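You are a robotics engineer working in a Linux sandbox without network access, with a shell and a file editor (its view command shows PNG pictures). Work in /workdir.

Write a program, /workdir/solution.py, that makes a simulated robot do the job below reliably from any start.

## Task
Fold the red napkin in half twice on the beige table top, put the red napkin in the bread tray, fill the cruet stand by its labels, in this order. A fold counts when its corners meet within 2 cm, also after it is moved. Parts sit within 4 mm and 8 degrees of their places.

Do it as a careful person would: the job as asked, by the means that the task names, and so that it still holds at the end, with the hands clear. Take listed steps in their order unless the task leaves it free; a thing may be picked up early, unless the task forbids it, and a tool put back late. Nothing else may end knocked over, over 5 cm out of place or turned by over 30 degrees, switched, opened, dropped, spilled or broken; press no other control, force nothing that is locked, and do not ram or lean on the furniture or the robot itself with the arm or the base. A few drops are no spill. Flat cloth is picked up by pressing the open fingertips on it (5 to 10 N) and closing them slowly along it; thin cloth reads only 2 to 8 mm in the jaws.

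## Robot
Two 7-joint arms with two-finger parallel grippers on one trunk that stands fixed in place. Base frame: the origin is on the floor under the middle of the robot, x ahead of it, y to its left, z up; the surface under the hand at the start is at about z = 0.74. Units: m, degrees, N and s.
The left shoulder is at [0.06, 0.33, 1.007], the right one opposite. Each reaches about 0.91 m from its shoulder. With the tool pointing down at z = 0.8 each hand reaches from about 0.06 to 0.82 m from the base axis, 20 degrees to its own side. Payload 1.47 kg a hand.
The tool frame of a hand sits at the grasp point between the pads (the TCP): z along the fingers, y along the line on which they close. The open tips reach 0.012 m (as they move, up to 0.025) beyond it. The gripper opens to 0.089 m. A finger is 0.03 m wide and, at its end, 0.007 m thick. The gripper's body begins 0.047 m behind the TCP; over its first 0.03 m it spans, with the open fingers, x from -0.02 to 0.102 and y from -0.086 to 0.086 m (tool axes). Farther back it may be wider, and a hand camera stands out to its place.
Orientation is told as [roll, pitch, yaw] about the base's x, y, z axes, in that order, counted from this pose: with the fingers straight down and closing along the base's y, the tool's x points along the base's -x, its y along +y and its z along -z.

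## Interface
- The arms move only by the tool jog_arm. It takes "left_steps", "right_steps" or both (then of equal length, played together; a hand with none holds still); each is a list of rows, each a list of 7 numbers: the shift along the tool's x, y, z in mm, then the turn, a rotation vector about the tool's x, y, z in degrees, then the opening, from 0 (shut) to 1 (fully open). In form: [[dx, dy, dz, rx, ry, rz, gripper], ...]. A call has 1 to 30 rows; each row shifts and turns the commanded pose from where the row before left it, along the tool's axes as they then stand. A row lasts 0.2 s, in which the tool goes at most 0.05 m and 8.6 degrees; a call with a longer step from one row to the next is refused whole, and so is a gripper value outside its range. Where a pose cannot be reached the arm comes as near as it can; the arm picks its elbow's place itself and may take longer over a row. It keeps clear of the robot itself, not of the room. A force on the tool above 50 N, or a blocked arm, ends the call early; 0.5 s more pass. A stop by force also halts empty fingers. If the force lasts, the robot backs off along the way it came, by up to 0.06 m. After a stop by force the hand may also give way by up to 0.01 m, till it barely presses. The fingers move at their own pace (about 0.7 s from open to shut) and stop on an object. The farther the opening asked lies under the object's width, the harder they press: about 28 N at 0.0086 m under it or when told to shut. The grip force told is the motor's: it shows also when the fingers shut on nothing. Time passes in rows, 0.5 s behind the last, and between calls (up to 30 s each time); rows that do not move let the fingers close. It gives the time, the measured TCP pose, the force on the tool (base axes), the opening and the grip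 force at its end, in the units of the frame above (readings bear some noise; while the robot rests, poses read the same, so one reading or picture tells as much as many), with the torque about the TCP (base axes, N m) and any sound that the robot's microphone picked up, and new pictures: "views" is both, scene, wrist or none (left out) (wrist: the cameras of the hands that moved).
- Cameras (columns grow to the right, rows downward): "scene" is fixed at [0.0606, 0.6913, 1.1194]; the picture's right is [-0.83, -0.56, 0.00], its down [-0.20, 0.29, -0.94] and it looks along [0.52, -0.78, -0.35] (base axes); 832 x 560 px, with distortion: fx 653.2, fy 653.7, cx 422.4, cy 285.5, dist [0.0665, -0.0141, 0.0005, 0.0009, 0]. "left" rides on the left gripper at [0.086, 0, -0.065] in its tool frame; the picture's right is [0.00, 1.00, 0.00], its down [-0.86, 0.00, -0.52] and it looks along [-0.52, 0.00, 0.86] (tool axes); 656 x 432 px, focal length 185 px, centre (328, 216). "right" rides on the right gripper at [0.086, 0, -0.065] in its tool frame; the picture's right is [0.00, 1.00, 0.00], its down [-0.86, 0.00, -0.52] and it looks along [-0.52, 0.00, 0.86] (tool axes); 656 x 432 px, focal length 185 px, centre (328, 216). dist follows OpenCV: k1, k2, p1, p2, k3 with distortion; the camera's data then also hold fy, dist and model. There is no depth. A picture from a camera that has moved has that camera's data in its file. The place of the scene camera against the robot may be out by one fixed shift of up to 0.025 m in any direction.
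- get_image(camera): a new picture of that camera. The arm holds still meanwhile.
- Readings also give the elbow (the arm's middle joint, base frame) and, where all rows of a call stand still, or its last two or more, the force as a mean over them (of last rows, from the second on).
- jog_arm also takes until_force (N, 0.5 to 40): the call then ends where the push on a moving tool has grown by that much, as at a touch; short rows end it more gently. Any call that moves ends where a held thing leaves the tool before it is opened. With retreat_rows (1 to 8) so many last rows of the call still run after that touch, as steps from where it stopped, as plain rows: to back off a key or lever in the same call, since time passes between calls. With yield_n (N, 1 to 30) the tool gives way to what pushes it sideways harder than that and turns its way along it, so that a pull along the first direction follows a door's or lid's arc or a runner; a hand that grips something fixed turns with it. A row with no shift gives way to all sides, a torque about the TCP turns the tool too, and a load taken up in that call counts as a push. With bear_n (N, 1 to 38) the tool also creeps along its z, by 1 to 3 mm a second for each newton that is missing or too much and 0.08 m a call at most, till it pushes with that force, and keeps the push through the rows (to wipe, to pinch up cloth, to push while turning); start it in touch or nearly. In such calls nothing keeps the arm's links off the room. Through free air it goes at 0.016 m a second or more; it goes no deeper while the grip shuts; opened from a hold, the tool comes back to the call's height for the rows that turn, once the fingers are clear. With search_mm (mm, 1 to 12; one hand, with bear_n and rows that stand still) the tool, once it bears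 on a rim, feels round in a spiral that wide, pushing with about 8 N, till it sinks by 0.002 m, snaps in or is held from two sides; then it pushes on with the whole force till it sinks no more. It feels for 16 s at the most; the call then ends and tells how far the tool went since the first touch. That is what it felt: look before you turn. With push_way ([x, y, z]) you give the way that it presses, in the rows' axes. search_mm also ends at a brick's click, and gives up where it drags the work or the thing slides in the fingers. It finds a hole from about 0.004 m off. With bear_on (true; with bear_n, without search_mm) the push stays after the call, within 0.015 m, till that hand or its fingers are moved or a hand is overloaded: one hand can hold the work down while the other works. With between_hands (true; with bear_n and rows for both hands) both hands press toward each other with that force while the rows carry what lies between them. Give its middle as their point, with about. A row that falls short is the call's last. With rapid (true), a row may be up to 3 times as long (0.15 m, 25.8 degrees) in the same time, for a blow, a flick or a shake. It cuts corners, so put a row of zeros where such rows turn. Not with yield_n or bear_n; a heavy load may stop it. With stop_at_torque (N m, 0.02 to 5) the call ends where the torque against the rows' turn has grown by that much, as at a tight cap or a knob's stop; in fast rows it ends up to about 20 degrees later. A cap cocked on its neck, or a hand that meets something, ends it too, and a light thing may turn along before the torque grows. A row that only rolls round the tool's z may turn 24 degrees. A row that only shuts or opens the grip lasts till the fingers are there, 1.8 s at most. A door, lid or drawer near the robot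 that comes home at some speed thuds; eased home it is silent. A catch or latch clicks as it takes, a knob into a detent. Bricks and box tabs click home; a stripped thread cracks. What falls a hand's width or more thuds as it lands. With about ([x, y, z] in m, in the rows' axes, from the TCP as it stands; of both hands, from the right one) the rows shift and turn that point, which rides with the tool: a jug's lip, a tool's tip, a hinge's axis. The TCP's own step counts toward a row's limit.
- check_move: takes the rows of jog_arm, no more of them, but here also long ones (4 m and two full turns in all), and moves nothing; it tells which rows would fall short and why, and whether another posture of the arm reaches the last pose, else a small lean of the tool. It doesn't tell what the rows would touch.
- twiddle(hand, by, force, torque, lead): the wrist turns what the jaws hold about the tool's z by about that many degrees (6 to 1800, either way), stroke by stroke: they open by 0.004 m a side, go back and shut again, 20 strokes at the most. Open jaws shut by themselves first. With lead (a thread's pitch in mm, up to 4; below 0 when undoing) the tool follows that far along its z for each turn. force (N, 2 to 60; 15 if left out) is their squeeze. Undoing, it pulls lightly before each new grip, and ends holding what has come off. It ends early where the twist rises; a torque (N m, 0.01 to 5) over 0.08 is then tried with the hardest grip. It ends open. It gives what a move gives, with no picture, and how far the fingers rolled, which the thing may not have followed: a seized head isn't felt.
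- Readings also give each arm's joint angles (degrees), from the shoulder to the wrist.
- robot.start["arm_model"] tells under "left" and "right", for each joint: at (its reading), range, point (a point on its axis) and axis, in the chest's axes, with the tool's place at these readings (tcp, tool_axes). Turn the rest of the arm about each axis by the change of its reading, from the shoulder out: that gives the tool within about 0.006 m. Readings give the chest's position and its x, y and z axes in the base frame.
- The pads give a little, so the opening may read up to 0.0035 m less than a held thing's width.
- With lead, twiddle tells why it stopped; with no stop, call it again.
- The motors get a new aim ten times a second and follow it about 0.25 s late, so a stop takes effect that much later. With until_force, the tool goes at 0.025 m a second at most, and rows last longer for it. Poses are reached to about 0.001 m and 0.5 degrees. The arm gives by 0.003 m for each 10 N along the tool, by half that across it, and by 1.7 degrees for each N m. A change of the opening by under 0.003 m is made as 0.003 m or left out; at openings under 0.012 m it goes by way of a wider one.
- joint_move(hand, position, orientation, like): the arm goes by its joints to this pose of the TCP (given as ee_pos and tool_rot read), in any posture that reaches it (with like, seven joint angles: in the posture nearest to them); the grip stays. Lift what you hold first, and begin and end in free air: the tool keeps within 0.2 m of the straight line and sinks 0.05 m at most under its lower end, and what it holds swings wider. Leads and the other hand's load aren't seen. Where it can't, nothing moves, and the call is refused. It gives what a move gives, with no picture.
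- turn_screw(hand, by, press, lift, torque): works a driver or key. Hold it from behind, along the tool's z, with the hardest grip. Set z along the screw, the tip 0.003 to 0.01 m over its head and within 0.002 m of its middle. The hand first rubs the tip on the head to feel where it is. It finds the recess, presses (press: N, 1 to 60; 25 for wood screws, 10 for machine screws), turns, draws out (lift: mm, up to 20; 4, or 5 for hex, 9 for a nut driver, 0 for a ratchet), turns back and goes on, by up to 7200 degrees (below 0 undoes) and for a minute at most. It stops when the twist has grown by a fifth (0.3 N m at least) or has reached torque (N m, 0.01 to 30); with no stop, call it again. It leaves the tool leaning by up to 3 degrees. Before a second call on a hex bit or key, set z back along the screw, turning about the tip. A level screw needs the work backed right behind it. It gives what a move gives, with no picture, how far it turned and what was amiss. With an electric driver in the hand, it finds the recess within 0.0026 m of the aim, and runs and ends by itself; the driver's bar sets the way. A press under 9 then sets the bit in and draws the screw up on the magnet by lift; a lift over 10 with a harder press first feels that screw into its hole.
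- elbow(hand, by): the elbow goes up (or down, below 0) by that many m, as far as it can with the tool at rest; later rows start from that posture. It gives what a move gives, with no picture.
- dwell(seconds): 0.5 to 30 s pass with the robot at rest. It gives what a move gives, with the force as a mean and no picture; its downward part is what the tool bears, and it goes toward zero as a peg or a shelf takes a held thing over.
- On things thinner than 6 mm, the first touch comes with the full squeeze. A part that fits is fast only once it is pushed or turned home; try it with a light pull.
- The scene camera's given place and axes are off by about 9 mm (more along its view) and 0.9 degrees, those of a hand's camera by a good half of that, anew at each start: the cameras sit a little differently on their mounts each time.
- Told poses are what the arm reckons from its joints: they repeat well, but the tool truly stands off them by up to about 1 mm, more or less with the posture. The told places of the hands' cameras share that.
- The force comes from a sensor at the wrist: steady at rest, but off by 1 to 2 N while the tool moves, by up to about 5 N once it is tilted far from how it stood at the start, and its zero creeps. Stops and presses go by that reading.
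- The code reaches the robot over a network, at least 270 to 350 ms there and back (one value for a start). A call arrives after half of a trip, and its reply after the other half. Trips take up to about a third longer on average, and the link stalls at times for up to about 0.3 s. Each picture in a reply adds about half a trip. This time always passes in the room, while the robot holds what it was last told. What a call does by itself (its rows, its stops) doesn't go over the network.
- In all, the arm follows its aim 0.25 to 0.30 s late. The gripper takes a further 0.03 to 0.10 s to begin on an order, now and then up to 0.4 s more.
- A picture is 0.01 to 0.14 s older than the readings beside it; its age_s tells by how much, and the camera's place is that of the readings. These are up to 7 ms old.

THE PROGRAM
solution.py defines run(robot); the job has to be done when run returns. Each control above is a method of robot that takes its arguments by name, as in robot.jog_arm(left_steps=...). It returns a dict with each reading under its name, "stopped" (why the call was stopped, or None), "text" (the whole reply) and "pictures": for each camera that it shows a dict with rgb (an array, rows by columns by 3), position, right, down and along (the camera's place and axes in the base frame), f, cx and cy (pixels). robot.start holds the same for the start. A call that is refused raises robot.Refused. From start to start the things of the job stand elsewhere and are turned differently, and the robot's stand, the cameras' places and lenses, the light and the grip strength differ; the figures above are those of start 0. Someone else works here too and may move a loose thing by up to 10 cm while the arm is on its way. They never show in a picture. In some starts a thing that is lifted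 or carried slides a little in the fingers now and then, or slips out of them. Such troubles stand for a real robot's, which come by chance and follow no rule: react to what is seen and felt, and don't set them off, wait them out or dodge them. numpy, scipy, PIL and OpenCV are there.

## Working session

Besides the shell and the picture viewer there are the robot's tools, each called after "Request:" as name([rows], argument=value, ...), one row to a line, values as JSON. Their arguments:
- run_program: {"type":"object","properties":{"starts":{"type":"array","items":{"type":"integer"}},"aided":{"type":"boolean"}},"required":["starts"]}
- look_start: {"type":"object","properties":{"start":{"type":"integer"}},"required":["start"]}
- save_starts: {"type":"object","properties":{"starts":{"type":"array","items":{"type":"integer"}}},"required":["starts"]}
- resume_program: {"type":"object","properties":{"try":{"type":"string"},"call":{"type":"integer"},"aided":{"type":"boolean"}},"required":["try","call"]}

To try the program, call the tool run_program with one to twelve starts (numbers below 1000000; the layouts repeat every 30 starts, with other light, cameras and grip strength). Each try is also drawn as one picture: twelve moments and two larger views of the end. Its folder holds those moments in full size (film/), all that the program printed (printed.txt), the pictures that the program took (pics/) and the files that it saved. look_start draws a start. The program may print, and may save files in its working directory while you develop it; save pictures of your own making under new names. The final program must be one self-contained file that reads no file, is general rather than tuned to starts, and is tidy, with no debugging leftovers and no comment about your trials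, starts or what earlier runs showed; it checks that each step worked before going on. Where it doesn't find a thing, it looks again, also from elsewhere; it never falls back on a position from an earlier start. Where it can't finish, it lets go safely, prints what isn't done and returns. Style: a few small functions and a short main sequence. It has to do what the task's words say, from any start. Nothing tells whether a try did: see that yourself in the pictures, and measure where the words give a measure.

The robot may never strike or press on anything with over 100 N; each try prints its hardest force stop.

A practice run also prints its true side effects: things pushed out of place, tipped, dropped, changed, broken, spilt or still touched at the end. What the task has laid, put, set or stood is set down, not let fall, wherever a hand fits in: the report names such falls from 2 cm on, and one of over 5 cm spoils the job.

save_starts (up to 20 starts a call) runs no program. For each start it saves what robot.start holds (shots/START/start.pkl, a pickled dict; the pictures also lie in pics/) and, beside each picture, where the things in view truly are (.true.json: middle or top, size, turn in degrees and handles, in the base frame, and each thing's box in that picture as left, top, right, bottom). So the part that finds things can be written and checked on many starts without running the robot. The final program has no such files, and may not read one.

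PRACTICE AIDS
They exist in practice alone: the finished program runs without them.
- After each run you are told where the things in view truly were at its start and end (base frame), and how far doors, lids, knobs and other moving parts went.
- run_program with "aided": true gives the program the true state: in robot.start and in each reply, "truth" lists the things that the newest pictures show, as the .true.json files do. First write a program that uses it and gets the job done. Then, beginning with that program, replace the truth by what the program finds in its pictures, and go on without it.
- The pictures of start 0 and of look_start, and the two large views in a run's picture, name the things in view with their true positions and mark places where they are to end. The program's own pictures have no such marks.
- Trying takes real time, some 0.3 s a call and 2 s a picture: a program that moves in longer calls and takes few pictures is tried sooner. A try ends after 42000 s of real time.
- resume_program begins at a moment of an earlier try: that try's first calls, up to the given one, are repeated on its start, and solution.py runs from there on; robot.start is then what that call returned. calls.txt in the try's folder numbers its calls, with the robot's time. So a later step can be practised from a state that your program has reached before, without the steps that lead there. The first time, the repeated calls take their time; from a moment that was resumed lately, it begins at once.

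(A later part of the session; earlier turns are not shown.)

```bash
cd /workdir; cat src/c_find.py src/d_napkin.py src/dev.py w/x5.py
```

```text
# ---------------------------------------------------------------- finding rigid things

SHORT, TALL = 0.062, 0.095
CRUETS = {"salt": SHORT, "pepper": SHORT, "oil": TALL, "vinegar": TALL, "herbs": SHORT}
BODY_COLOURS = {"salt": (-0.14, -0.01, -0.03), "pepper": (-0.85, 0, -0.02), "oil": (-0.5, 0.13, 0.54),
                "vinegar": (-0.75, 0.17, 0.04), "herbs": (-0.68, -0.33, 0.24)}
LABEL_COLOURS = {"salt": (0.01, -0.05, -0.12), "pepper": (-0.4, -0.05, -0.14), "oil": (-0.38, 0.1, 0.78),
                 "vinegar": (-0.33, 0.09, -0.07), "herbs": (-0.18, -0.22, 0.02)}
RING_PITCH, RING_FLOOR, RING_TOP = 0.05, 0.005, 0.025


def edge_score(views, outline):
    """How well outlines follow edges in the views, from 0 to 1; outline(view) gives their points and tangents."""
    total, seen, most = 0, 0, 0
    for view in views:
        points, tangents = outline(view)
        u, v = np.moveaxis(unit(view.project(points + 0.002 * tangents) - view.project(points)), -1, 0)
        uu, uv, vv = np.moveaxis(view.sample(view.slopes, points), -1, 0)
        along = uu * u * u + 2 * uv * u * v + vv * v * v
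        rise = np.maximum(np.sqrt(np.abs(uu + vv - along)) - np.sqrt(np.abs(along)), 0)
        weight = view.sees(points)
        total, seen, most = total + (weight * rise / (rise + 0.08)).sum(-1), seen + weight.sum(-1), points.shape[-2]
    return total / np.maximum(seen, 0.8 * most * min(len(views), 2))


def refine(score, guess, steps):
    """Climb from a guess to the nearest top of score; returns the place and its score."""
    offsets = grid(*[(0, -1, 1, -2, 2)] * len(guess)) * steps
    for scale in (0.5, 0.25, 0.1):
        values = score(guess + scale * offsets)
        guess = guess + scale * offsets[values.argmax()]
    return guess, values.max()


def search(score, middle, reach, steps):
    """The best place within reach of middle, and its score."""
    places = middle + grid(*[np.arange(-r, r + s / 2, s) for r, s in zip(reach, steps)])
    values = np.concatenate([score(places[i:i + 3000]) for i in range(0, len(places), 3000)])
    return max((refine(score, place, steps) for place in places[np.argsort(-values)[:4]]), key=lambda hit: hit[1])


def placed(places, points, directions=False):
    """Points (or directions) of a thing's own frame, for the thing standing at each (x, y, turn)."""
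    turned_points = points @ turned(np.outer(places[:, 2], UP)).mT
    return turned_points if directions else turned_points + np.c_[places[:, :2], np.full(len(places), TABLE_Z)][:, None]


def segments(ends, count):
    """Points and tangents along straight lines."""
    ends = np.array(ends, float)
    points = np.linspace(ends[:, 0], ends[:, 1], count, axis=1)
    return points.reshape(-1, 3), unit(ends[:, 1] - ends[:, 0]).repeat(count, 0)


def circle(centre, radius, count):
    out = np.c_[heading(np.arange(count) * 360 / count), np.zeros(count)]
    return centre + radius * out, np.cross(UP, out)


def find_shape(views, parts, middle, reach, steps):
    """Where a thing with these outline parts stands, as (x, y, turn), and how well it fits there."""
    points, tangents = (np.concatenate(column) for column in zip(*parts))

    def score(places):
        outline = placed(places, points), placed(places, tangents, directions=True)
        return edge_score(views, lambda view: outline)

    return search(score, middle, reach, vec(steps))


def find_table(view):
    """The table's middle, from its near and left edges and the light top within them, and how well it fits there."""
    points, tangents = segments([[(-0.378, 0.34, 0), (-0.378, -0.03, 0)], [(0.1, 0.359, 0), (-0.37, 0.359, 0)]], 25)
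    within = np.concatenate([points + depth * np.cross(UP, tangents) for depth in (0.008, 0.02)])
    dark = np.clip(-2 * view.balance(vec(0.66, 0.05)).colours[..., 0] - 0.4, 0, 1) * view.clear

    def score(places):
        middles = at_height(places, TABLE_Z)[:, None]
        return edge_score([view], lambda _: (middles + points, tangents)) - 2 * view.sample(dark, middles + within).mean(1)

    return search(score, vec(0.63, 0.02), (0.14, 0.14), vec(0.003, 0.003))


def find_tray(views, middle, reach):
    sides = [[turned(turn * UP) @ (0.115, y, 0.035) for y in (-0.09, 0.09)] for turn in range(0, 360, 90)]
    return find_shape(views, [segments(sides, 8)], middle, reach, (0.005, 0.005, 3))


def tray_box(tray):
    return box(vec(tray[:2], TABLE_Z), (0.1, 0.1, 0.018), (0, 0, tray[2]), 0.018)


def slots(stand, x=0.0, z=RING_FLOOR):
    """The five places along the stand, from left to right."""
    return placed(stand[None], np.array([(x, RING_PITCH * (2 - i), z) for i in range(5)]))[0]


def find_stand(views, middle, reach):
    """The stand's middle ring and its turn, from the rims of the rings and the frames of the labels."""
    parts = []
    for y in RING_PITCH * np.arange(-2, 3):
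        parts.append(circle(vec(0, y, RING_TOP), 0.0185, 8))
        parts.append(segments([[(x, y - 0.014, 0.004), (x, y + 0.014, 0.004)] for x in (-0.0265, -0.0405)], 2))
        parts.append(segments([[(-0.03, y + s, 0.004), (-0.037, y + s, 0.004)] for s in (-0.022, 0.022)], 2))
    return find_shape(views, parts, middle, reach, (0.003, 0.003, 1.5))


def read_labels(views, stand):
    """Which ring belongs to each cruet, from the colours of the labels."""
    points = slots(stand, -0.0335, 0.004)[:, None] + np.outer(np.linspace(-0.017, 0.017, 9), vec(heading(stand[2] + 90), 0))
    seen = np.concatenate([view.sees(points) for view in views], 1)
    colours = np.concatenate([view.sample(view.colours, points) for view in views], 1)
    misfit = [(likeness(colours, colour) * seen).sum(1) / np.maximum(seen.sum(1), 1) for colour in LABEL_COLOURS.values()]
    return dict(zip(LABEL_COLOURS, linear_sum_assignment(misfit, maximize=True)[1]))


def likeness(colours, colour):
    return np.exp(-0.5 * norm((colours - colour) / (vec(0.33, 0.07, 0.09) + vec(0, 0.2, 0.2) * np.abs(colour))) ** 2)


def cap_outline(feet, height, wider=0.0):
    """Points and tangents round the caps of cruets that stand with their feet at these points."""
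    points, tangents = circle((height - 0.0045) * UP, (0.0135 if height == SHORT else 0.0085) + wider, 12)
    return feet[:, None] + points, tangents


def cap_contrast(view, feet, height, margin):
    """How much cooler in colour than its surroundings the place of each cap is, from -1 to 1."""
    inner, outer = (view.sample(view.warmth, cap_outline(feet, height, wider)[0]) for wider in (-margin, margin))
    return np.tanh((outer - inner) / 0.12).mean(1)


def cap_fit(view, feet, height):
    """How well a cap seen from close by fits at each place."""
    rim, beside = (edge_score([view], lambda _: cap_outline(feet, height, wider)) for wider in (0, 0.003))
    return cap_contrast(view, feet, height, 0.0015) + rim - 0.5 * beside


def cruet_signs(views, feet, name):
    """How well the cap, the sides and the colour of a cruet show at each place; near views count most."""
    values, weights, height = [], [], CRUETS[name]
    for view in views:
        towards = unit(view.position - feet - 0.04 * UP) * (1, 1, 0)
        levels, across = np.outer(vec(0.28, 0.43, 0.58) * height, UP), 0.0155 * np.cross(UP, unit(towards))
        front = (feet + 0.014 * unit(towards))[:, None] + levels
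        sides = np.concatenate([(feet + side * across)[:, None] + levels for side in (-1, 1)], 1)
        values.append([cap_contrast(view, feet, height, 0.003), edge_score([view], lambda _: (sides, UP)),
                       likeness(view.sample(view.colours, front), BODY_COLOURS[name]).mean(1)])
        slant = view.sees(front).all(1) * np.clip(4 * norm(towards) - 0.5, 0, 1)
        weights.append(np.minimum(0.33 / norm(view.position - feet), 1) ** 2
                       * [view.sees(cap_outline(feet, height, 0.003)[0]).all(1), slant, slant])
    return (np.array(values) * weights).sum(0) / np.maximum(np.sum(weights, 0), 1)


def find_cruets(views, table, stand, tray):
    """The feet of the cruets that stand upright on the table or in the stand."""
    feet = at_height(table + grid(np.arange(-0.37, 0.22, 0.004), np.arange(-0.35, 0.355, 0.004)), TABLE_Z)
    free = (norm(feet[:, None] - slots(stand)).min(1) > 0.032) & (distance_to(feet + 0.018 * UP, [tray_box(tray)]) > 0.004)
    feet = np.concatenate([feet[free], slots(stand)])
    scores, found = {}, {}
    for name in CRUETS:
        cap, sides, colour = cruet_signs(views, feet, name)
        scores[name] = (1.3 * cap + 0.55 * sides + 0.4 * colour) * np.minimum(colour + 0.6, 1)
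    while scores:
        name = max(scores, key=lambda name: scores[name].max())
        score = scores.pop(name)
        log('  cruet', name, feet[score.argmax()], round(score.max(), 2))
        if score.max() > 0.75:
            found[name] = feet[score.argmax()]
            scores = {other: score * (norm(feet - found[name]) > 0.028) for other, score in scores.items()}
    return found


# ---------------------------------------------------------------- seeing the napkin

SIDE = 0.32


def spread_place(table):
    """Where the napkin is spread: on the table's near left quarter, and nearer its edge if the table is far off."""
    return table + (np.interp(table[0], (0.66, 0.71), (-0.175, -0.198)), 0.17)


def redness(view):
    return view.tones @ np.float32([1, -2, 1])


def cloth_box(views, table):
    """A list with the box round the napkin, if it is in sight."""
    try:
        centre, size, turn = cv2.minAreaRect(np.float32(Napkin(views, table + (-0.15, 0.05)).outline))
    except Failed:
        return []
    return [box(vec(centre, TABLE_Z), vec(size, 0.12) / 2, turn * UP)]


class Napkin:
    """The napkin's outline where all views agree on it, anticlockwise with a point every 2 mm."""

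    def __init__(self, views, middle, z=TABLE_Z + 0.002):
        cells = grid(*[np.arange(-0.3, 0.3, 0.001)] * 2) + middle
        points = np.c_[cells, np.full(len(cells), z)]
        seen = np.array([view.sees(points) for view in views])
        red = np.array([view.sample(redness(view), points) for view in views]) > 0.25
        mask = ((red | ~seen).all(0) & seen.any(0)).reshape(600, 600).astype(np.uint8)
        mask = cv2.morphologyEx(mask, cv2.MORPH_OPEN, np.ones((3, 3)))
        contours = cv2.findContours(mask, cv2.RETR_EXTERNAL, cv2.CHAIN_APPROX_NONE)[0]
        contour = max(contours, key=cv2.contourArea, default=np.zeros((1, 1, 2), np.int32))
        self.area = cv2.contourArea(contour) * 1e-6 / SIDE ** 2
        if self.area < 0.08:
            raise Failed("the napkin is not in sight")
        line = gaussian_filter1d(cells[0] + 0.001 * contour[:, 0, ::-1], 1.5, axis=0, mode="wrap")
        run = np.r_[0, np.cumsum(norm(np.diff(line, axis=0)))]
        self.outline = np.stack([np.interp(np.arange(0, run[-1], 0.002), run, part) for part in line.T], 1)

    def at(self, index):
        return self.outline[index % len(self.outline)]

    def angles(self, span):
        """The inner angle at every point of the outline, measured over span points each way."""
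        ahead, back = (np.roll(self.outline, shift, 0) - self.outline for shift in (-span, span))
        return (bearing(back) - bearing(ahead)) % 360

    def tips(self):
        angles = self.angles(12)
        return np.flatnonzero((angles == minimum_filter1d(angles, 31, mode="wrap")) & (angles < 135))

    def straight_run(self, tip, way):
        """For how many points the outline runs nearly straight on from a tip."""
        points = self.at(tip + way * np.arange(166)) - self.at(tip)
        bulge = np.tril(np.abs(left_of(unit(points)) @ points.T)).max(1)
        return int(np.argmax(np.r_[bulge > 0.004 + 0.03 * norm(points), True])) - 1

    def corner(self, way, among=True):
        """The outermost corner in a direction, where the two edges that lead to it cross."""
        index = np.where(among, self.outline @ way, -np.inf).argmax()
        lines = [(self.at(index + side * np.arange(4, 11)).mean(0), self.at(index + side * np.arange(11, 18)).mean(0))
                 for side in (-1, 1)]
        normals = np.array([left_of(unit(b - a)) for a, b in lines])
        crossing = np.linalg.lstsq(normals, [n @ a for n, (a, b) in zip(normals, lines)])[0]
        return crossing if norm(crossing - self.at(index)) < 0.008 else self.at(index)

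    def corners(self):
        """The four outermost corners, anticlockwise from the near right one."""
        turn = wrap(cv2.minAreaRect(np.float32(1000 * self.outline))[2], 0, 90)
        return np.array([self.corner(way) for way in heading(turn + vec(-135, -45, 45, 135))])

    def crossings(self, point, way):
        """Where a line through the napkin crosses its outline."""
        off, along = np.abs((self.outline - point) @ left_of(way)), (self.outline - self.outline.mean(0)) @ way
        ends = self.outline[[np.where(side * along > 0, off, 1).argmin() for side in (-1, 1)]]
        return point + np.outer((ends - point) @ way, way)

    def square(self):
        """Where the four corners belong, going by the middles of the edges."""
        corners, normals, levels = self.corners(), [], []
        for a, b in zip(corners, np.roll(corners, -1, 0)):
            ends = self.outline[norm(self.outline - (a + np.outer([0.25, 0.75], b - a))[:, None]).argmin(1)]
            normals.append(left_of(unit(ends[1] - ends[0])))
            levels.append(normals[-1] @ ends[0])
        return np.array([np.linalg.lstsq([normals[i - 1], normals[i]], [levels[i - 1], levels[i]])[0] for i in range(4)])

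    def missing(self):
        """How much of each corner is crumpled or tucked away."""
        return norm(self.square()[:, None] - self.outline).min(1)

    def flaws(self):
        """How much the right, far, left and near edges lack, in length and at their corners."""
        missing = self.missing()
        return np.maximum(missing, np.roll(missing, -1)) + np.maximum(0.312 - side_lengths(self.corners()), 0)

    def is_flat(self):
        return self.area > 0.9 and self.flaws().max() < 0.0125


def side_lengths(corners):
    return norm(np.roll(corners, -1, 0) - corners)


def overhang(view, point, way):
    """By how much the cloth on the table reaches beyond a point in this direction, within 2 cm."""
    offsets = grid(np.linspace(-0.015, 0.015, 7), np.linspace(-0.02, 0.02, 81))
    red = view.sample(redness(view), at_height(point + offsets @ [left_of(way), way], TABLE_Z + 0.002)) > 0.25
    return np.median(np.where(red, offsets[:, 1], -0.02).reshape(7, -1).max(1))


def lookouts(rig, middle):
    return {hand: arm.in_reach(vec(middle + (0, 0.1 * arm.sign), 1.03, 90 * arm.sign, 0, 0)) for hand, arm in rig.arms.items()}


def gather(rig, middle):
    """Bring both hands, from wherever they are, over the napkin's place."""
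    rig.travel_both(lookouts(rig, middle))


def look_at_napkin(rig, middle):
    """See the napkin from above with both hands; an elbow that has wandered is set square again."""
    poses = lookouts(rig, middle)
    rig.move({hand: dict(to=pose, opening=OPEN) for hand, pose in poses.items()})
    for hand in HANDS:
        if abs(rig.joints(hand)[2]) > 35:
            log('  ELBOW', hand, rig.joints(hand).round())
            rig.travel(hand, poses[hand])
    return Napkin([rig.look(hand) for hand in HANDS], middle)


# ================================================================ DEV
import os, re, pickle, time, traceback
np.set_printoptions(precision=3, suppress=True, linewidth=170)
START = int(re.findall(r'start(\d+)', os.getcwd())[-1]) if 'start' in os.getcwd() else -1
TRUTH = {}
_log = open('log.txt', 'a') if START >= 0 else None
_t0 = time.time()
def log(*a):
    if _log: _log.write(' '.join(map(str, a)) + '\n'); _log.flush()
class Spy:
    def __init__(s, robot):
        s.r = robot; s.start = robot.start; s.Refused = robot.Refused; s.n = 0; s.calls = 0; s.last = robot.start; s.tag = ''; s.take(robot.start); s.rig = None
    def take(s, o):
        tr = o.get('truth')
        if tr:
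            for t in (tr['things'] if isinstance(tr, dict) else tr): TRUTH[t['name']] = t
        if 'left_ee_pos' in o: s.last = o
    def __getattr__(s, name):
        def f(**kw):
            s.calls += 1
            try: o = getattr(s.r, name)(**kw)
            except s.Refused as e:
                log('REFUSED', name, str(e)[:200]); raise
            s.take(o)
            if o.get('stopped'): log(f'  #{s.calls} t{o.get("time")} STOP', o['stopped'][:90])
            if name != 'get_image':
                m = re.findall(r'(?:sound|heard|thud|click)[^\n]*', o.get('text', ''))
                if m: log(f'  #{s.calls} SOUND', m)
            for h, p in (o.get('pictures') or {}).items():
                pickle.dump(dict(pic=p, truth=dict(TRUTH), last={k: v for k, v in s.last.items() if k not in ('pictures', 'arm_model')},
                                 shift=s.rig.mounts.get(h) if s.rig else None), open(f'shot_{s.calls:03d}_{h}_{s.tag}.pkl', 'wb'))
            return o
        return f
def say(rig, hand, tag=''):
    o = rig.reading
    log(f"#{rig.robot.calls} t{o['time']} wall{time.time()-_t0:.0f} {tag} {hand}", rig.pose(hand), 'q', rig.joints(hand).round(), 'F', o[hand + '_wrist_force'], 'w', o[hand + '_grip_width'])
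def devrig(robot):
    spy = Spy(robot); rig = Rig(spy); spy.rig = rig; return rig
def nap(tag=''):
    n = TRUTH.get('red napkin')
    if n:
        c = np.array(n['own_corners']); d = np.sort([norm(a - b) for a, b in itertools.combinations(c, 2)])
        log('  NAP', tag, n['own_corners'], 'top', n['top_z'], 'mm', (1000 * d).round().astype(int))
def peek(rig, tag, *cams):
    rig.robot.tag = tag
    for c in cams: rig.picture(c)
    for h in HANDS: say(rig, h, tag)
    if cams: nap(tag)
ROUNDS = 20
TRY = int(re.findall(r'runs/(\d+)', os.getcwd())[-1]) if 'runs' in os.getcwd() else 0
NM = dict(salt='salt cellar', pepper='pepper pot', oil='oil cruet', vinegar='vinegar cruet', herbs='herb shaker')
def err(n, p):
    t = TRUTH.get(NM.get(n, 'cruet stand'))
    return f"err {((vec(p)[:2] - t['centre'][:2]) * 1000).round(1)} tilt {t['tilt']} z {t['foot_top_z']}" if t else ''
def compare(sc):
    if TRUTH: log('  cmp', ' '.join(f"{n}:{1000 * norm(sc.cruets[n][:2] - TRUTH[NM[n]]['centre'][:2]):.0f}" if n in sc.cruets else n + ':MISSING' for n in NM if NM[n] in TRUTH), [n for n in NM if TRUTH.get(NM[n], {}).get('tilt', 0) > 10])
def look(rig, scene, tag):
    rig.robot.tag = 'look' + tag; n = look_at_napkin(rig, scene.spread)
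    log('ROUND', tag, 'call', rig.robot.calls, 'area', round(n.area, 3), side_lengths(n.corners()), n.missing(), 't', rig.reading['time'], 'wall', round(time.time() - _t0)); nap()
    if time.time() - _t0 > WALL and tag[0] != 'F': raise Failed('wall cap')
    return n
VAR = dict(iron=0, opening=.04, strict=1); WALL = 1e9
def spread_mm():
    c=np.array(TRUTH['red napkin']['own_corners']); return 1000*norm(c[:,None]-c).max()
def close_look(rig,corner,op,z,tag):
    rig.move({'left':dict(to=rig.arms['left'].in_reach(vec(corner-.086*op,z,bearing(op),0,0)),opening=OPEN)}); peek(rig,tag,'left')
def cycle(rig,sc):
    hem=first_fold(rig,sc,spread(rig,sc))
    if hem is None: return
    n=look(rig,sc,'F1')
    if not .43<n.area<.58: return
    for k in range(3):
        VAR['strict']=k<2
        op=second_fold(rig,sc,n,hem); n=look(rig,sc,'F2')
        if op is not None: break
    else: return
    side=np.sign(left_of(op)@hem); diag=unit(op+side*left_of(op)); c=n.corner(diag)
    if n.area<.36:
        rig.rest('right'); close_look(rig,c-.015*diag,op,.82,'overA'); close_look(rig,c+.05*diag,op,.81,'overB'); rig.move({'left':dict(z=.95)})
    if spread_mm()>27: gather(rig,sc.spread); return
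    if not put_in_tray(rig,sc,n,op): gather(rig,sc.spread); return
    op=heading(sc.tray[2]+90)
    close_look(rig,sc.tray[:2]+.065*(op+side*left_of(op)),op,.86,'trayA')
    rig.move({'left':dict(to=vec(sc.tray[:2]+(0,.03),.95,0,0,0))}); peek(rig,'tray','left','scene')
    if time.time()-_t0>WALL-500: raise Failed('wall cap')
    draw_out(rig,sc,rig.arms['left'].in_reach(vec(sc.tray[:2]-.04*op,PINCH_Z+.014,sc.tray[2],0,0)))
ORDER=[662,669,683,687,673,680,665,682,661,664,666,668]
def run(robot):
    global WALL
    rig=devrig(robot); spy=rig.robot; k=ORDER.index(START); WALL=5000 if k<4 else 6000
    try:
        spy.tag='cal'; find_bearings(rig)
        sc=make_room(rig,survey(rig)); log('ROOM t',rig.reading['time']); gather(rig,sc.spread)
        for j in range(9):
            VAR.update(iron=(k+j)%2,opening=(.04,.05)[(k+j)//2%2]); log('VAR',VAR['iron'],VAR['opening'])
            cycle(rig,sc)
    except Exception: log(traceback.format_exc())
    if k<4 or time.time()-_t0<5000:
        try:
            rig.move({h:dict(opening=OPEN,z=1.0) for h in HANDS}); fill_stand(rig); log('FILLED t',rig.reading['time'])
        except Exception: log(traceback.format_exc())
```

```bash
cd /workdir; cat src/e_cruets.py; cat w/dv.py w/g1.py w/q1.py w/q2.py w/sum.py
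```

```text
# ---------------------------------------------------------------- the scene

class Scene:
    """Where things were last seen: the stand and the tray as (x, y, turn), the cruets by their feet."""

    def __init__(self, views, table):
        self.table, self.spread = table, spread_place(table)
        for reach in (0.03, 0.12):
            self.stand, stand_fit = find_stand(views, vec(table + (0.05, 0.03), 0), (reach, reach, 8))
            if stand_fit > 0.42:
                break
        self.tray, tray_fit = find_tray(views, vec(table + (-0.19, -0.15), 0), (0.1, 0.12, 45))
        self.tray[2] = wrap(self.tray[2], 0, 90)
        self.rings, self.cruets = read_labels(views, self.stand), find_cruets(views, table, self.stand, self.tray)
        self.cloth = cloth_box(views, table)
        self.sure = stand_fit > 0.35 and tray_fit > 0.4
        log('SCENE', self.stand, round(stand_fit, 2), self.tray, round(tray_fit, 2), list(map(int, self.rings.values()))); compare(self)

    def slot(self, name):
        return slots(self.stand)[self.rings[name]]

    def waiting(self):
        """The cruets that are not in their rings."""
        return [name for name in CRUETS if name not in self.cruets or norm(self.cruets[name] - self.slot(name)) > 0.02]

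    def obstacles(self, *but):
        things = {name: box(foot, (0.004, 0.004, CRUETS[name] - 0.01), rounding=0.013) for name, foot in self.cruets.items()}
        things["rings"] = box(vec(self.stand[:2], TABLE_Z), (0.022, 0.122, RING_TOP), (0, 0, self.stand[2]))
        things["plate"] = box(slots(self.stand, -0.009, 0)[2], (0.034, 0.128, 0.004), (0, 0, self.stand[2]))
        things["tray"] = tray_box(self.tray)
        return furniture(self.table) + [thing for name, thing in things.items() if name not in but]


def find_bearings(rig):
    """Calibrate both hands' cameras and find the table."""
    first = {hand: rig.robot.start["pictures"][hand] for hand in HANDS}
    for y in (0.22, 0.3, 0.14):
        rig.travel("left", vec(0.4, y, 1.1, 90, 0, 0))
        rig.mounts["left"] = calibrate([first["left"], rig.picture("left")], rig.pose("left")[:3], rig.tool("left"))
        table, fit = find_table(rig.look("left"))
        log('TABLE', table, round(fit, 2), TRUTH.get('beige table top', {}).get('top'))
        if fit > 0.45:
            break
    else:
        raise Failed("the table is not in sight")
    rig.table = table
    rig.travel("right", vec(rig.table + (-0.07, 0), 1.0, -90, 0, 0))
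    rig.mounts["right"] = calibrate([first["right"], rig.picture("right")], rig.pose("right")[:3], rig.tool("right"))


def survey(rig):
    """Look the table over with both hands, and again from elsewhere if something is not found."""
    views = []
    rig.robot.tag = f'survey{rig.robot.calls}'
    for x, stations in ((-0.07, [(0.25, 0), (0.12, -0.1), (0, -0.19)]), (-0.17, [(0.05, -0.15), (0.25, 0.03)])):
        for station in stations:
            poses = {hand: arm.in_reach(vec(rig.table + (x, y), 1.0, 90 * arm.sign, 0, 0))
                     for (hand, arm), y in zip(rig.arms.items(), station)}
            if not views:
                rig.travel_both(poses)
            rig.move({hand: dict(to=poses[hand], opening=OPEN) for hand in HANDS})
            views += [rig.look(hand).balance(rig.table) for hand in HANDS]
        scene = Scene(views, rig.table)
        if scene.sure and len(scene.cruets) == len(CRUETS):
            break
    if not scene.sure:
        raise Failed("the cruet stand or the bread tray is not in sight")
    return scene


# ---------------------------------------------------------------- moving cruets

GRIP_HEIGHT, LOOK_Z, TRAVEL_Z, WIDE, LOOSE = 0.047, 0.87, 0.93, 0.046, 0.040
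Carry = namedtuple("Carry", "merit name hand tilt posture pick_spin place_spin")


def hold_pose(foot, spin, tilt):
    """Hand poses that hold an upright cruet with its foot at this point."""
    spin = np.asarray(spin)[..., None]
    pose = np.concatenate([foot + 0 * spin, spin, tilt * heading(spin[..., 0])], -1)
    pose[..., :3] += GRIP_HEIGHT * UP - 0.008 * tool_axes(pose)[..., 2]
    return pose


def holds_at(arm, foot, tilt, opening, boxes):
    """Spins for holding a cruet there, and by spin and elbow swing their merits and the postures above."""
    offsets, swings = np.arange(-135, 136, 15), [0] if arm.sign > 0 else [0, -20, -40]
    spins, (offset, swing) = bearing(foot[:2] - arm.shoulder[:2]) + offsets, grid(offsets, swings).T
    poses = hold_pose(foot, spins.repeat(len(swings)), tilt)
    (low, low_ok), (high, high_ok) = (arm.inverse(poses + rise * np.eye(6)[2], swing) for rise in (0, TRAVEL_Z - poses[0, 2]))
    room = arm.clearance(np.linspace(low, high, 4).reshape(-1, 7), opening, boxes).reshape(4, -1).min(0)
    merit = np.minimum(room, 0.015) - 1e-4 * abs(tilt) - 1e-5 * np.abs(offset) - 3e-5 * np.abs(swing)
    return spins, np.where(low_ok & high_ok, merit, -1).reshape(len(spins), -1), high.reshape(len(spins), -1, 7)


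def plan_carry(rig, scene, name, source, target):
    """The roomiest way for one hand to take a cruet from source to target."""
    plans, boxes = [Carry(-1, name, *[None] * 5)], scene.obstacles(name, "rings", "plate")
    for (hand, arm), tilt in itertools.product(rig.arms.items(), (0, 15, 28, 40)):
        if norm(np.array([source, target])[:, :2] - arm.shoulder[:2]).max() < 0.73 + 0.004 * tilt and max(plan.merit for plan in plans) < 0.014 - 1e-4 * tilt:
            pick_spins, pick, postures = holds_at(arm, source, tilt, WIDE, boxes)
            place_spins, place, _ = holds_at(arm, target, tilt, LOOSE, boxes)
            turn = np.abs(pick_spins[:, None] - place_spins)[..., None]
            merits = (0.9 * np.minimum(pick[:, None], place) + 0.1 * np.maximum(pick[:, None], place)
                      - 1e-5 * turn - 5e-4 * np.maximum(turn * tilt / 40 - 70, 0))
            i, j, swing = np.unravel_index(merits.argmax(), merits.shape)
            plans.append(Carry(merits.max(), name, hand, tilt, postures[i, swing], pick_spins[i], place_spins[j]))
    return max(plans, key=lambda plan: plan.merit)


def plan_parking(rig, scene, name, near, suits):
    """A plan and a target for moving a cruet to a free place that suits, as near to a point as may be."""
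    spots = at_height(scene.table + grid(np.arange(-0.335, 0.09, 0.02), np.arange(-0.32, 0.33, 0.02)), TABLE_Z)
    spots = spots[suits(spots)]
    liking = np.minimum(distance_to(spots + 0.015 * UP, scene.obstacles(name) + scene.cloth), 0.055) - 0.04 * norm(spots - near)
    options = []
    while len(options) < 6 and not any(plan.merit > 0.005 for plan, _ in options):
        spot = spots[liking.argmax()]
        options.append((plan_carry(rig, scene, name, scene.cruets[name], spot), spot))
        liking[norm(spots - spot) < 0.05] = -1
    return max(options, key=lambda option: option[0].merit)


def low_way(arm, scene, plan, source, target, spins):
    """Hand poses that carry a cruet from source to target, round or just over what stands between."""
    share, lifts = np.linspace(0, 1, 14)[:, None], vec(0.016, 0.042, 0.055, 0.085, 0.115)
    bends = at_height(grid(*[np.arange(-0.6, 0.61, 0.15)] * 2), 0)[:, None]
    tracks = source + share * (target - source) + share * (1 - share) * bends
    feet = tracks + lifts[:, None, None, None] * UP
    poses = hold_pose(feet, np.linspace(*spins, 14) + 0 * feet[..., 0], plan.tilt)
    boxes = scene.obstacles(plan.name) + scene.cloth
    room = np.minimum(room_for(*hand_balls(poses[..., :3], tool_axes(poses), 0.032), boxes),
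                      room_for(feet[..., None, :] + np.outer((0.01, 0.04), UP), 0.019, boxes))
    level = maximum_filter1d(np.argmax((room > 0.006) | (lifts == lifts[-1])[:, None, None], 0), 3)
    off_table = (np.abs(tracks - vec(scene.table, TABLE_Z)) > (0.35, 0.34, 1)).any((1, 2))
    cost = (norm(np.diff(tracks, axis=1)) * (0.02 + lifts[level[:, 1:]])).sum(1) + off_table
    ways = [poses[level[k], k, range(14)] for k in np.argsort(cost)[:20]] + [poses[-1, len(bends) // 2]]
    for way in ways:
        joints, reached = arm.inverse(way, plan.posture[2])
        if reached.all() and arm.clearance(joints, 0.032, furniture(scene.table)).min() > 0:
            break
    log('  way', (way[:, 2] - TABLE_Z - GRIP_HEIGHT).round(2))
    return way


def holding(rig, hand):
    return 0.026 < rig.width(hand) < 0.036


def pick_up(rig, scene, plan):
    """Take a close look at a cruet and grip it; returns its foot, or None if it is not there."""
    hand, foot = plan.hand, scene.cruets[plan.name]
    rig.go_to(hand, plan.posture)
    rig.move({hand: dict(to=hold_pose(foot, plan.pick_spin, plan.tilt), z=LOOK_Z, opening=OPEN)})
    rig.robot.tag = plan.name + '-low'
    view = rig.look(hand)
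    place, fit = search(lambda places: cap_fit(view, at_height(places, foot[2]), CRUETS[plan.name]),
                        foot[:2], (0.01, 0.01), vec(0.002, 0.002))
    log('  low', round(fit, 2), err(plan.name, place))
    if fit < 0.7:
        return None
    foot = at_height(place, foot[2])
    pose = hold_pose(foot, plan.pick_spin, plan.tilt)
    if (rig.move({hand: [dict(to=pose[:2], opening=WIDE, rows=2), dict(z=foot[2] + CRUETS[plan.name] + 0.02, rows=2)]})
            or rig.move({hand: dict(to=pose)}, until_force=4)):
        return None
    rig.move({hand: dict(opening=0)})
    return foot if holding(rig, hand) else None


def set_down(rig, hand, pose, in_ring):
    """Lower the held cruet until it stands; where it lands on the ring's rim, lift it and try again close by."""
    if rig.pose(hand)[2] > pose[2] + 0.055:
        rig.move({hand: dict(to=pose, by=(0, 0, 0.05))}, step=0.02)
    for shift in [vec(0, 0), *0.0025 * heading(np.arange(0, 360, 60)), *0.0045 * heading(np.arange(0, 360, 45))]:
        rig.move({hand: [dict(to=pose[:2] + shift), dict(z=pose[2] - 0.008)]}, until_force=3, step=0.004)
        gap = rig.pose(hand)[2] - pose[2]
        log('  down dz', shift, round(gap, 4), rig.width(hand))
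        if not (in_ring and holding(rig, hand) and 0.0145 < gap < 0.0215):
            break
        rig.move({hand: dict(by=(0, 0, 0.006))})
    return holding(rig, hand) and gap < (0.0145 if in_ring else 0.04)


def look_at_stand(rig, scene, hand):
    """Find the stand anew from close by, with the hand that is to fill it."""
    rig.travel(hand, vec(scene.stand[:2] + (-0.1, 0.04 * rig.arms[hand].sign), 0.9, 0, 12, 0))
    rig.robot.tag = 'stand'
    stand, fit = find_stand([rig.look(hand)], scene.stand, (0.015, 0.015, 6))
    log('  stand', stand, round(fit, 2), err('stand', stand[:2] - 0.009 * heading(stand[2])))
    seated = [name for name in CRUETS if name not in scene.waiting()]
    scene.stand = stand
    scene.cruets.update({name: scene.slot(name) for name in seated})
    return fit > 0.3


def move_cruet(rig, scene, plan, spot=None):
    """Carry a cruet to a spot on the table, or else into its ring; tells whether it stands there now."""
    log('MOVE', plan.name, plan.hand, plan.tilt, round(plan.merit, 3), 'spins', round(plan.pick_spin), round(plan.place_spin), spot, 't', rig.reading['time'])
    hand, done = plan.hand, False
    rig.rest(other_hand(hand))
    if spot is None and not look_at_stand(rig, scene, hand):
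        return False
    target = scene.slot(plan.name) if spot is None else spot
    if (source := pick_up(rig, scene, plan)) is not None:
        way = low_way(rig.arms[hand], scene, plan, source, target, (plan.pick_spin, plan.place_spin))
        if not rig.move({hand: [dict(to=pose) for pose in way]}, step=0.03):
            done = set_down(rig, hand, hold_pose(target, plan.place_spin, plan.tilt), spot is None)
        if not done and holding(rig, hand):
            put_back(rig, scene, plan, source)
    rig.move({hand: dict(opening=max(LOOSE, rig.width(hand)))})
    rig.move({hand: [dict(z=LOOK_Z + 0.01, rows=4), dict(z=TRAVEL_Z, opening=OPEN)]})
    scene.cruets[plan.name] = target
    peek(rig, plan.name + '-done', hand); log('  END', done, err(plan.name, target))
    return done


def put_back(rig, scene, plan, source):
    """Return the held cruet to where it came from."""
    pose = hold_pose(source, plan.pick_spin, plan.tilt)
    log('  PUT BACK')
    here = rig.pose(plan.hand)
    way = hold_pose(np.linspace(at_height(here, TABLE_Z), source, 8) + 0.12 * UP, np.linspace(here[3], pose[3], 8), plan.tilt)
    rig.move({plan.hand: [dict(to=stop) for stop in way]}, step=0.03)
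    set_down(rig, plan.hand, pose, source[2] > TABLE_Z + 0.002)


def out_of_the_way(scene, name, feet):
    """Whether a cruet there leaves room for working the napkin."""
    zone = box(vec(scene.table + (-0.17, 0.16), TABLE_Z), (0.2, 0.2, 1))
    return distance_to(feet, [zone]) > (0.03 if CRUETS[name] == SHORT else 0.08)


def make_room(rig, scene):
    """Set aside the cruets that stand where the napkin is to be folded."""
    for _ in range(8):
        options = [plan_parking(rig, scene, name, foot, lambda spots: out_of_the_way(scene, name, spots + (-0.003, 0.025, 0)))
                   for name, foot in scene.cruets.items() if not out_of_the_way(scene, name, foot)]
        plan, spot = max(options, key=lambda option: option[0].merit, default=(None, None))
        if plan is None or plan.merit < -0.004:
            break
        if not move_cruet(rig, scene, plan, spot):
            scene = survey(rig)
    return scene


def next_carry(rig, scene, relayed):
    """The next cruet to move, the short ones first; one that no hand can bring to its ring goes to a spot in front."""
    options, front = [], vec(scene.stand[:2] - (0.15, 0), TABLE_Z)
    for name in sorted((name for name in scene.waiting() if name in scene.cruets), key=CRUETS.get):
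        options.append((plan_carry(rig, scene, name, scene.cruets[name], scene.slot(name)), None))
        if options[-1][0].merit < 0 and name not in relayed:
            options.append(plan_parking(rig, scene, name, front, lambda spots: spots[:, 0] < scene.stand[0] - 0.08))
        if options[-1][0].merit > 0:
            break
    plan, spot = max(options, key=lambda option: option[0].merit, default=(None, None))
    if plan is None or plan.merit < -0.025:
        raise Failed("out of sight or reach: " + ", ".join(scene.waiting()))
    return plan, spot


def fill_stand(rig):
    """Put each cruet in the ring with its label, and check the stand with a last survey."""
    scene, relayed, setbacks = survey(rig), [], 0
    while scene.waiting():
        if setbacks > 6:
            raise Failed("not in the stand: " + ", ".join(scene.waiting()))
        plan, spot = next_carry(rig, scene, relayed)
        done = move_cruet(rig, scene, plan, spot)
        if done and spot is not None:
            relayed.append(plan.name)
        if not done or not scene.waiting():
            scene, setbacks = survey(rig), setbacks + 1
import sys,glob,pickle,re,time;sys.path.insert(0,'/workdir/w')
import os
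SRC=[f for f in sorted(glob.glob('/workdir/src/[a-h]_*.py'))]
exec(''.join(open(f).read() for f in SRC))
from sheet import sheet
np.set_printoptions(precision=3,suppress=True,linewidth=200)
NM=dict(salt='salt cellar',pepper='pepper pot',oil='oil cruet',vinegar='vinegar cruet',herbs='herb shaker')
C0=np.array([.086,0,-.065]); _a=np.radians(31.1); A0=np.array([[0,1,0],[-np.cos(_a),0,-np.sin(_a)],[-np.sin(_a),0,np.cos(_a)]]).T
def load(f): return pickle.load(open(f,'rb'))
def runs(pat): return sorted(glob.glob('/workdir/runs/'+pat),key=lambda r:[int(x) for x in re.findall(r'\d+',r)])
def frame(pic):
    v=View(pic); tool=v.axes@A0.T; return v.position-tool@C0,tool
def shift_of(run,h):
    f=f'{run}/mount_{h}.npy'
    if not os.path.exists(f):
        pics=[d['pic'] for d in map(load,sorted(glob.glob(f'{run}/shot_*_{h}_*.pkl'))[:12]) if d['last'][h+'_grip_width']>.088][:6]
        np.save(f,calibrate(pics,*frame(pics[-1])))
    return np.load(f)
def view_of(f):
    d=load(f); h=f.split('/')[-1].split('_')[2]; tcp,tool=frame(d['pic']); w=d['last'][h+'_grip_width']
    v=View(d['pic'],d['shift'] if d.get('shift') is not None and np.size(d['shift'])==6 and np.any(d['shift']) else shift_of(os.path.dirname(f),h)).hide_fingers(tcp,tool,w); v.truth=d['truth']; v.T=vec(v.truth['beige table top']['top'][:2]); 'survey' in f and v.balance(v.T); v.last=d['last']; v.hand=h; v.tcp=tcp; v.tool=tool; v.name=f.split('start')[-1].replace('/shot','')[:-4]; return v
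def views(run,pat): return [view_of(f) for f in sorted(glob.glob(f'{run}/shot_{pat}.pkl'))]
def plane(v,o,u,w,nu,nw):
    """image with rows along w, cols along u"""
    P=o+np.arange(nw)[:,None,None]*vec(w)+np.arange(nu)[None,:,None]*vec(u); return v.sample(v.rgb,P)[...,::-1].clip(0,255).astype(np.uint8).copy()
def log(*a):
    if os.environ.get('V'): print(*a)
# corner vectors in fold-2 axes (along, hem, z) relative to their mean
import sys,glob,re,numpy as np,ast
np.set_printoptions(precision=0,suppress=True,linewidth=200)
for r in sorted(sum((glob.glob('runs/'+p) for p in sys.argv[1:]),[])):
    L=open(r+'/log.txt').read().split('\n'); k=[i for i,l in enumerate(L) if l.startswith('ROUND F1')]
    if not k: continue
    ax=None; out=[]
    for l in L[k[0]:]:
        m=re.match(r'  NAP (\w*) ?(\[\[.*\]\])',l)
        if not m: continue
        c=np.array(ast.literal_eval(m.group(2)))*1000; d=np.linalg.norm(c[:,None]-c,axis=2)
        if ax is None:
            o=np.argsort(c[:,0]); near=sorted(o[:2],key=lambda i:c[i,2]); far=sorted(o[2:],key=lambda i:c[i,2])
            a=(c[far].mean(0)-c[near].mean(0))*(1,1,0); a/=np.linalg.norm(a); ax=np.array([a,(-a[1],a[0],0),(0,0,1)])
        if d.max()>200: out.append(f'{m.group(1) or "-"}: near{(ax@(c[near[1]]-c[near[0]]))[:2]} far{(ax@(c[far[1]]-c[far[0]]))[:2]}')
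        else: out.append(f'{m.group(1) or "-"}({d.max():.0f}): '+' '.join(n+str((c[i]-c[far[0]])@ax.T) for n,i in (('fT',far[1]),('nB',near[0]),('nT',near[1]))))
    print(r[5:]); print(re.sub(r'\. *',' ','\n'.join('   '+x for x in dict.fromkeys(out))))
exec(open('w/dv.py').read())
import sys
ims=[];lab=[]
crop=[int(x) for x in sys.argv[3].split(',')] if sys.argv[3]!='-' else None
for pat in sys.argv[4:]:
  for f in sorted(glob.glob('runs/'+pat)):
    im=pickle.load(open(f,'rb'))['pic']['rgb'][...,::-1]; ims.append(im); lab.append(f.split('start')[1].replace('shot_','')[:-4])
sheet(ims,'w/a.jpg',int(sys.argv[1]),float(sys.argv[2]),crop=crop,labels=lab)
exec(open('w/dv.py').read())
# rectified views with true corners: COLS SCALE run:tag ...
ims=[];lab=[]
for a in sys.argv[3:]:
    r,t=a.split(':'); run=glob.glob('runs/'+r)[0]
    for tt in t.split(','):
        vs=views(run,'*_*t_'+tt)[-2:]
        if not vs: continue
        n=vs[-1].truth['red napkin']; c=np.array(n['own_corners']); T=vec(vs[0].truth['beige table top']['top'][:2]); mid=spread_place(T)
        o=vec(mid+(.22,.22),.742); im=[plane(v,o,(0,-.001,0),(-.001,0,0),440,440) for v in vs]
        im=np.concatenate([im[0][:,:220],im[-1][:,220:]],1).copy()
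        im=np.clip(im*1.3,0,255).astype(np.uint8)
        for i,p in enumerate(c): 
            q=(int((o[1]-p[1])*1000),int((o[0]-p[0])*1000)); cv2.circle(im,q,4,(0,255,0),1); cv2.putText(im,'%d'%round((p[2]-.74)*1000),q,0,.5,(255,0,0),1)
        ims.append(im); lab.append(r[-3:]+tt)
sheet(ims,'w/a.jpg',int(sys.argv[1]),float(sys.argv[2]),labels=lab)
import sys,re,glob
for run in sorted(glob.glob('/workdir/runs/'+sys.argv[1]),key=lambda r:[int(x) for x in re.findall(r'\d+',r)]):
    out=[];w=[]
    for l in open(run+'/log.txt'):
        if l.startswith('ROUND'):
            p=l.split(); out.append(f"\n R{p[1]} #{p[3]} a{p[5]}")
        elif l.startswith('pair'): p=l.split(); out.append(('H' if p[1]=='True' else 'S' if p[1]=='S' else 'T')+('flip' if p[2]=='True' else ''))
        elif l.startswith(('CHEW','VAR')): out.append(l.strip())
        elif ' pinched ' in l and 'NAP' not in l: out.append('w%.0f'%(1e4*float(l.split()[-1])))
        elif 'NAP' in l and 'mm' in l:
            m=[int(x) for x in re.findall(r'\d+',l.split('mm')[1])]; tag=l.split()[1]; tag='' if tag.startswith('[') else tag
            if tag in ('pinched',): continue
            if m[0]>250 and tag in ('','pull'): out.append(f'{tag}[{m[0]} {m[3]} d{m[4]}/{m[5]}]')
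            elif m[1]<70 and m[2]>200: out.append(f'{tag}[{m[0]} {m[1]}]')
            elif m[5]<140: out.append(f'{tag}<{m[0]} {m[1]} {m[5]}>')
        elif 'STOP' in l and 'as much as was asked' not in l: out.append('STOP:'+l.split('STOP')[1][10:80].strip())
        elif l.startswith(('SHORT','REFUSED','Failed','solution.Failed')) or 'Error' in l or 'Failed:' in l: out.append(l.strip()[:70])
    print(run.split('/')[-1],' '.join(out).replace('\n ',' |' if len(sys.argv)>2 else '\n '))
```

```bash
cd /workdir; python3 w/g1.py '031*' | grep -v "^   \(laid\|half\|lineup\|hang\|pinched\|unironed\)" | cut -c1-150 | head -120; ls runs/031*/shot_*over* runs/031*/shot_*trayA*
```

```text
031_start661
   -: near[ -8 -47 ] far[-6 -5 ]
   mid: near[ -9 -46 ] far[-15 -1 ]
   lay(46): fT[-16 0 0 ] nB[-6 -6 -1 ] nT[-11 -44 5 ]
   -(47): fT[-16 0 0 ] nB[-5 -7 -1 ] nT[-11 -45 5 ]
   overA(47): fT[-16 0 0 ] nB[-5 -7 -1 ] nT[-11 -45 5 ]
   overB(47): fT[-16 0 0 ] nB[-5 -7 -1 ] nT[-11 -45 5 ]
   -(43): fT[-21 10 0 ] nB[-7 5 2 ] nT[-17 -33 0 ]
   -(171): fT[-70 88 4 ] nB[  2 15 -16 ] nT[ -6 165 -43 ]
   -: near[-147 77 ] far[-136 129 ]
   -: near[-238 134 ] far[-275 151 ]
   -: near[-235 135 ] far[-285 162 ]
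   -: near[-271 159 ] far[-260 164 ]
   -: near[-233 138 ] far[-239 141 ]
031_start664
   -: near[-0 -9 ] far[ 0 18 ]
   mid: near[ 2 -9 ] far[ 2 32 ]
   lay(53): fT[ 1 38 1 ] nB[ 1 43 -7 ] nT[-25 46 -7 ]
   -(53): fT[ 1 38 1 ] nB[ 1 43 -7 ] nT[-25 46 -7 ]
   overA(53): fT[ 1 38 1 ] nB[ 1 43 -7 ] nT[-25 46 -7 ]
   overB(53): fT[ 1 38 1 ] nB[ 1 43 -7 ] nT[-25 46 -7 ]
   -: near[ -36 -114 ] far[-4 8 ]
   -: near[-139 -62 ] far[-4 14 ]
   -: near[-79 125 ] far[-7 7 ]
   -: near[-114 65 ] far[90 2 ]
   -: near[ 185 -122 ] far[-161 94 ]
031_start666
   -: near[ 10 -38 ] far[ 3 -8 ]
   mid: near[ 13 -36 ] far[ 2 -6 ]
   lay(108): fT[-30 69 0 ] nB[-26 -39 0 ] nT[-52 28 0 ]
   -(108): fT[-29 69 0 ] nB[-26 -39 0 ] nT[-52 28 0 ]
   overA(108): fT[-29 69 0 ] nB[-26 -39 0 ] nT[-52 28 0 ]
   overB(108): fT[-29 69 0 ] nB[-26 -39 0 ] nT[-52 28 0 ]
   -: near[ 99 153 ] far[-68 168 ]
   -: near[-206 72 ] far[-243 100 ]
   -: near[-254 93 ] far[-242 99 ]
   -: near[-238 142 ] far[-229 134 ]
   -: near[-239 152 ] far[-223 142 ]
   -: near[-206 142 ] far[-219 156 ]
   -: near[-227 135 ] far[-248 144 ]
   -: near[-190 109 ] far[-246 132 ]
   -: near[-204 109 ] far[-262 117 ]
031_start668
   -: near[ 5 22 ] far[-1 -3 ]
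   mid: near[ 6 22 ] far[-1 -3 ]
   lay(26): fT[10 -6 2 ] nB[-12 -20 0 ] nT[-10 6 0 ]
   -(26): fT[10 -6 2 ] nB[-13 -20 0 ] nT[-11 6 0 ]
   overA(26): fT[10 -6 2 ] nB[-13 -20 0 ] nT[-11 6 0 ]
   overB(26): fT[10 -6 2 ] nB[-13 -20 0 ] nT[-11 6 0 ]
   slid(26): fT[9 7 2 ] nB[ 15 -18 0 ] nT[-9 -7 0 ]
   taken(26): fT[8 5 3 ] nB[ 13 -19 0 ] nT[-10 -8 0 ]
   trayA(27): fT[4 1 2 ] nB[ 13 -16 -1 ] nT[-12 -7 -1 ]
   tray(27): fT[4 1 2 ] nB[ 13 -16 -1 ] nT[-12 -7 -1 ]
   -(141): fT[18 20 0 ] nB[129 -58 0 ] nT[ 95 -51 3 ]
   -(176): fT[-12 -15 7 ] nB[ 93 112 0 ] nT[ 84 133 6 ]
   -: near[  2 -16 ] far[ -1 -54 ]
   -: near[ 34 -43 ] far[-158 -8 ]
031_start669
   -: near[ -4 -19 ] far[ 1 -4 ]
   mid: near[ -1 -19 ] far[ 2 -4 ]
   lay(25): fT[ 1 -6 4 ] nB[-6 6 0 ] nT[-23 -6 0 ]
   -(25): fT[ 1 -7 4 ] nB[-7 6 0 ] nT[-24 -6 0 ]
   overA(25): fT[ 1 -7 4 ] nB[-7 6 0 ] nT[-24 -6 0 ]
   overB(25): fT[ 1 -7 4 ] nB[-7 6 0 ] nT[-24 -6 0 ]
   slid(24): fT[ 6 -1 4 ] nB[-7 -4 0 ] nT[ -0 -24 0 ]
   taken(22): fT[ 7 -1 4 ] nB[-6 -3 0 ] nT[  0 -22 0 ]
   trayA(57): fT[-41 -40 0 ] nB[-14 -1 -1 ] nT[-10 -21 -1 ]
   tray(57): fT[-41 -40 0 ] nB[-14 -1 -1 ] nT[-10 -21 -1 ]
   -: near[-15 84 ] far[-256 1 ]
   -: near[ -62 -147 ] far[  14 -270 ]
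031_start673
   -: near[  9 -13 ] far[ 0 -9 ]
   mid: near[  6 -13 ] far[ 2 -9 ]
   lay(36): fT[  2 -11 1 ] nB[ 8 18 -2 ] nT[22 18 -3 ]
   -(36): fT[  1 -10 0 ] nB[ 8 19 -3 ] nT[22 18 -4 ]
   overA(36): fT[  1 -10 0 ] nB[ 8 19 -3 ] nT[22 18 -4 ]
   overB(36): fT[  1 -10 0 ] nB[ 8 19 -3 ] nT[22 18 -4 ]
   -: near[12 14 ] far[  8 -15 ]
031_start680
   -: near[-2 10 ] far[-10 21 ]
   mid: near[-5 15 ] far[-4 20 ]
   lay(29): fT[-1 20 3 ] nB[22 18 3 ] nT[ 7 29 0 ]
   -(29): fT[ 0 20 3 ] nB[22 18 3 ] nT[ 7 27 0 ]
   overA(29): fT[ 0 20 3 ] nB[22 18 3 ] nT[ 7 27 0 ]
   overB(29): fT[ 0 20 3 ] nB[22 18 3 ] nT[ 7 27 0 ]
   -: near[275 79 ] far[-22 2 ]
   -: near[175 255 ] far[-23 -6 ]
   -(120): fT[1 7 0 ] nB[40 9 47 ] nT[-23 99 0 ]
   -: near[ 88 165 ] far[177 22 ]
031_start682
   -: near[-1 13 ] far[ 3 -3 ]
   mid: near[ 2 17 ] far[-1 -1 ]
   lay(74): fT[-36 64 0 ] nB[-36 57 0 ] nT[-65 -3 0 ]
   -(74): fT[-35 65 0 ] nB[-37 58 0 ] nT[-65 -0 0 ]
   overA(74): fT[-35 65 0 ] nB[-37 58 0 ] nT[-65 -0 0 ]
   overB(74): fT[-35 65 0 ] nB[-37 58 0 ] nT[-65 -0 0 ]
   -(62): fT[-45 -39 16 ] nB[-48 13 0 ] nT[-42 -18 1 ]
   -: near[151 178 ] far[ -18 -274 ]
   -: near[ -9 300 ] far[-190 -237 ]
   -: near[-32 306 ] far[-157 -213 ]
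   -: near[118 301 ] far[-102 -235 ]
031_start683
   -: near[  6 -20 ] far[ 6 -3 ]
   mid: near[  6 -20 ] far[11 1 ]
   lay(75): fT[48 58 -1 ] nB[-6 7 0 ] nT[ 0 48 -1 ]
   -(75): fT[47 58 -1 ] nB[-6 8 -1 ] nT[-1 48 -1 ]
   overA(75): fT[47 58 -1 ] nB[-6 8 -1 ] nT[-1 48 -1 ]
   overB(75): fT[47 58 -1 ] nB[-6 8 -1 ] nT[-1 48 -1 ]
   -: near[198 92 ] far[ 94 225 ]
   -: near[297 -70 ] far[ 284 -166 ]
   -: near[292 -66 ] far[ 283 -164 ]
031_start687
   -: near[  3 -14 ] far[  8 -11 ]
   mid: near[15 -9 ] far[ 7 -9 ]
   lay(30): fT[ 1 -1 1 ] nB[ 4 10 -3 ] nT[-25 7 -4 ]
   -(29): fT[ 1 -3 2 ] nB[ 5 9 -3 ] nT[-24 6 -3 ]
   overA(29): fT[ 1 -3 2 ] nB[ 5 9 -3 ] nT[-24 6 -3 ]
   overB(29): fT[ 1 -3 2 ] nB[ 5 9 -3 ] nT[-24 6 -3 ]
   -: near[  9 278 ] far[  3 136 ]
   -: near[-77 271 ] far[103 99 ]
runs/031_start661/shot_103_left_hover.pkl
runs/031_start661/shot_124_left_overA.pkl
runs/031_start661/shot_126_left_overB.pkl
runs/031_start664/shot_097_left_hover.pkl
runs/031_start664/shot_118_left_overA.pkl
runs/031_start664/shot_120_left_overB.pkl
runs/031_start666/shot_101_left_hover.pkl
runs/031_start666/shot_122_left_overA.pkl
runs/031_start666/shot_124_left_overB.pkl
runs/031_start668/shot_104_left_hover.pkl
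runs/031_start668/shot_125_left_overA.pkl
runs/031_start668/shot_127_left_overB.pkl
runs/031_start668/shot_145_left_trayA.pkl
runs/031_start669/shot_112_left_hover.pkl
runs/031_start669/shot_133_left_overA.pkl
runs/031_start669/shot_135_left_overB.pkl
runs/031_start669/shot_153_left_trayA.pkl
runs/031_start673/shot_174_right_hover.pkl
runs/031_start673/shot_195_left_overA.pkl
runs/031_start673/shot_197_left_overB.pkl
runs/031_start680/shot_118_right_hover.pkl
runs/031_start680/shot_139_left_overA.pkl
runs/031_start680/shot_141_left_overB.pkl
runs/031_start682/shot_142_left_hover.pkl
runs/031_start682/shot_163_left_overA.pkl
runs/031_start682/shot_165_left_overB.pkl
runs/031_start683/shot_106_right_hover.pkl
runs/031_start683/shot_127_left_overA.pkl
runs/031_start683/shot_129_left_overB.pkl
runs/031_start687/shot_098_left_hover.pkl
runs/031_start687/shot_119_left_overA.pkl
runs/031_start687/shot_121_left_overB.pkl
```

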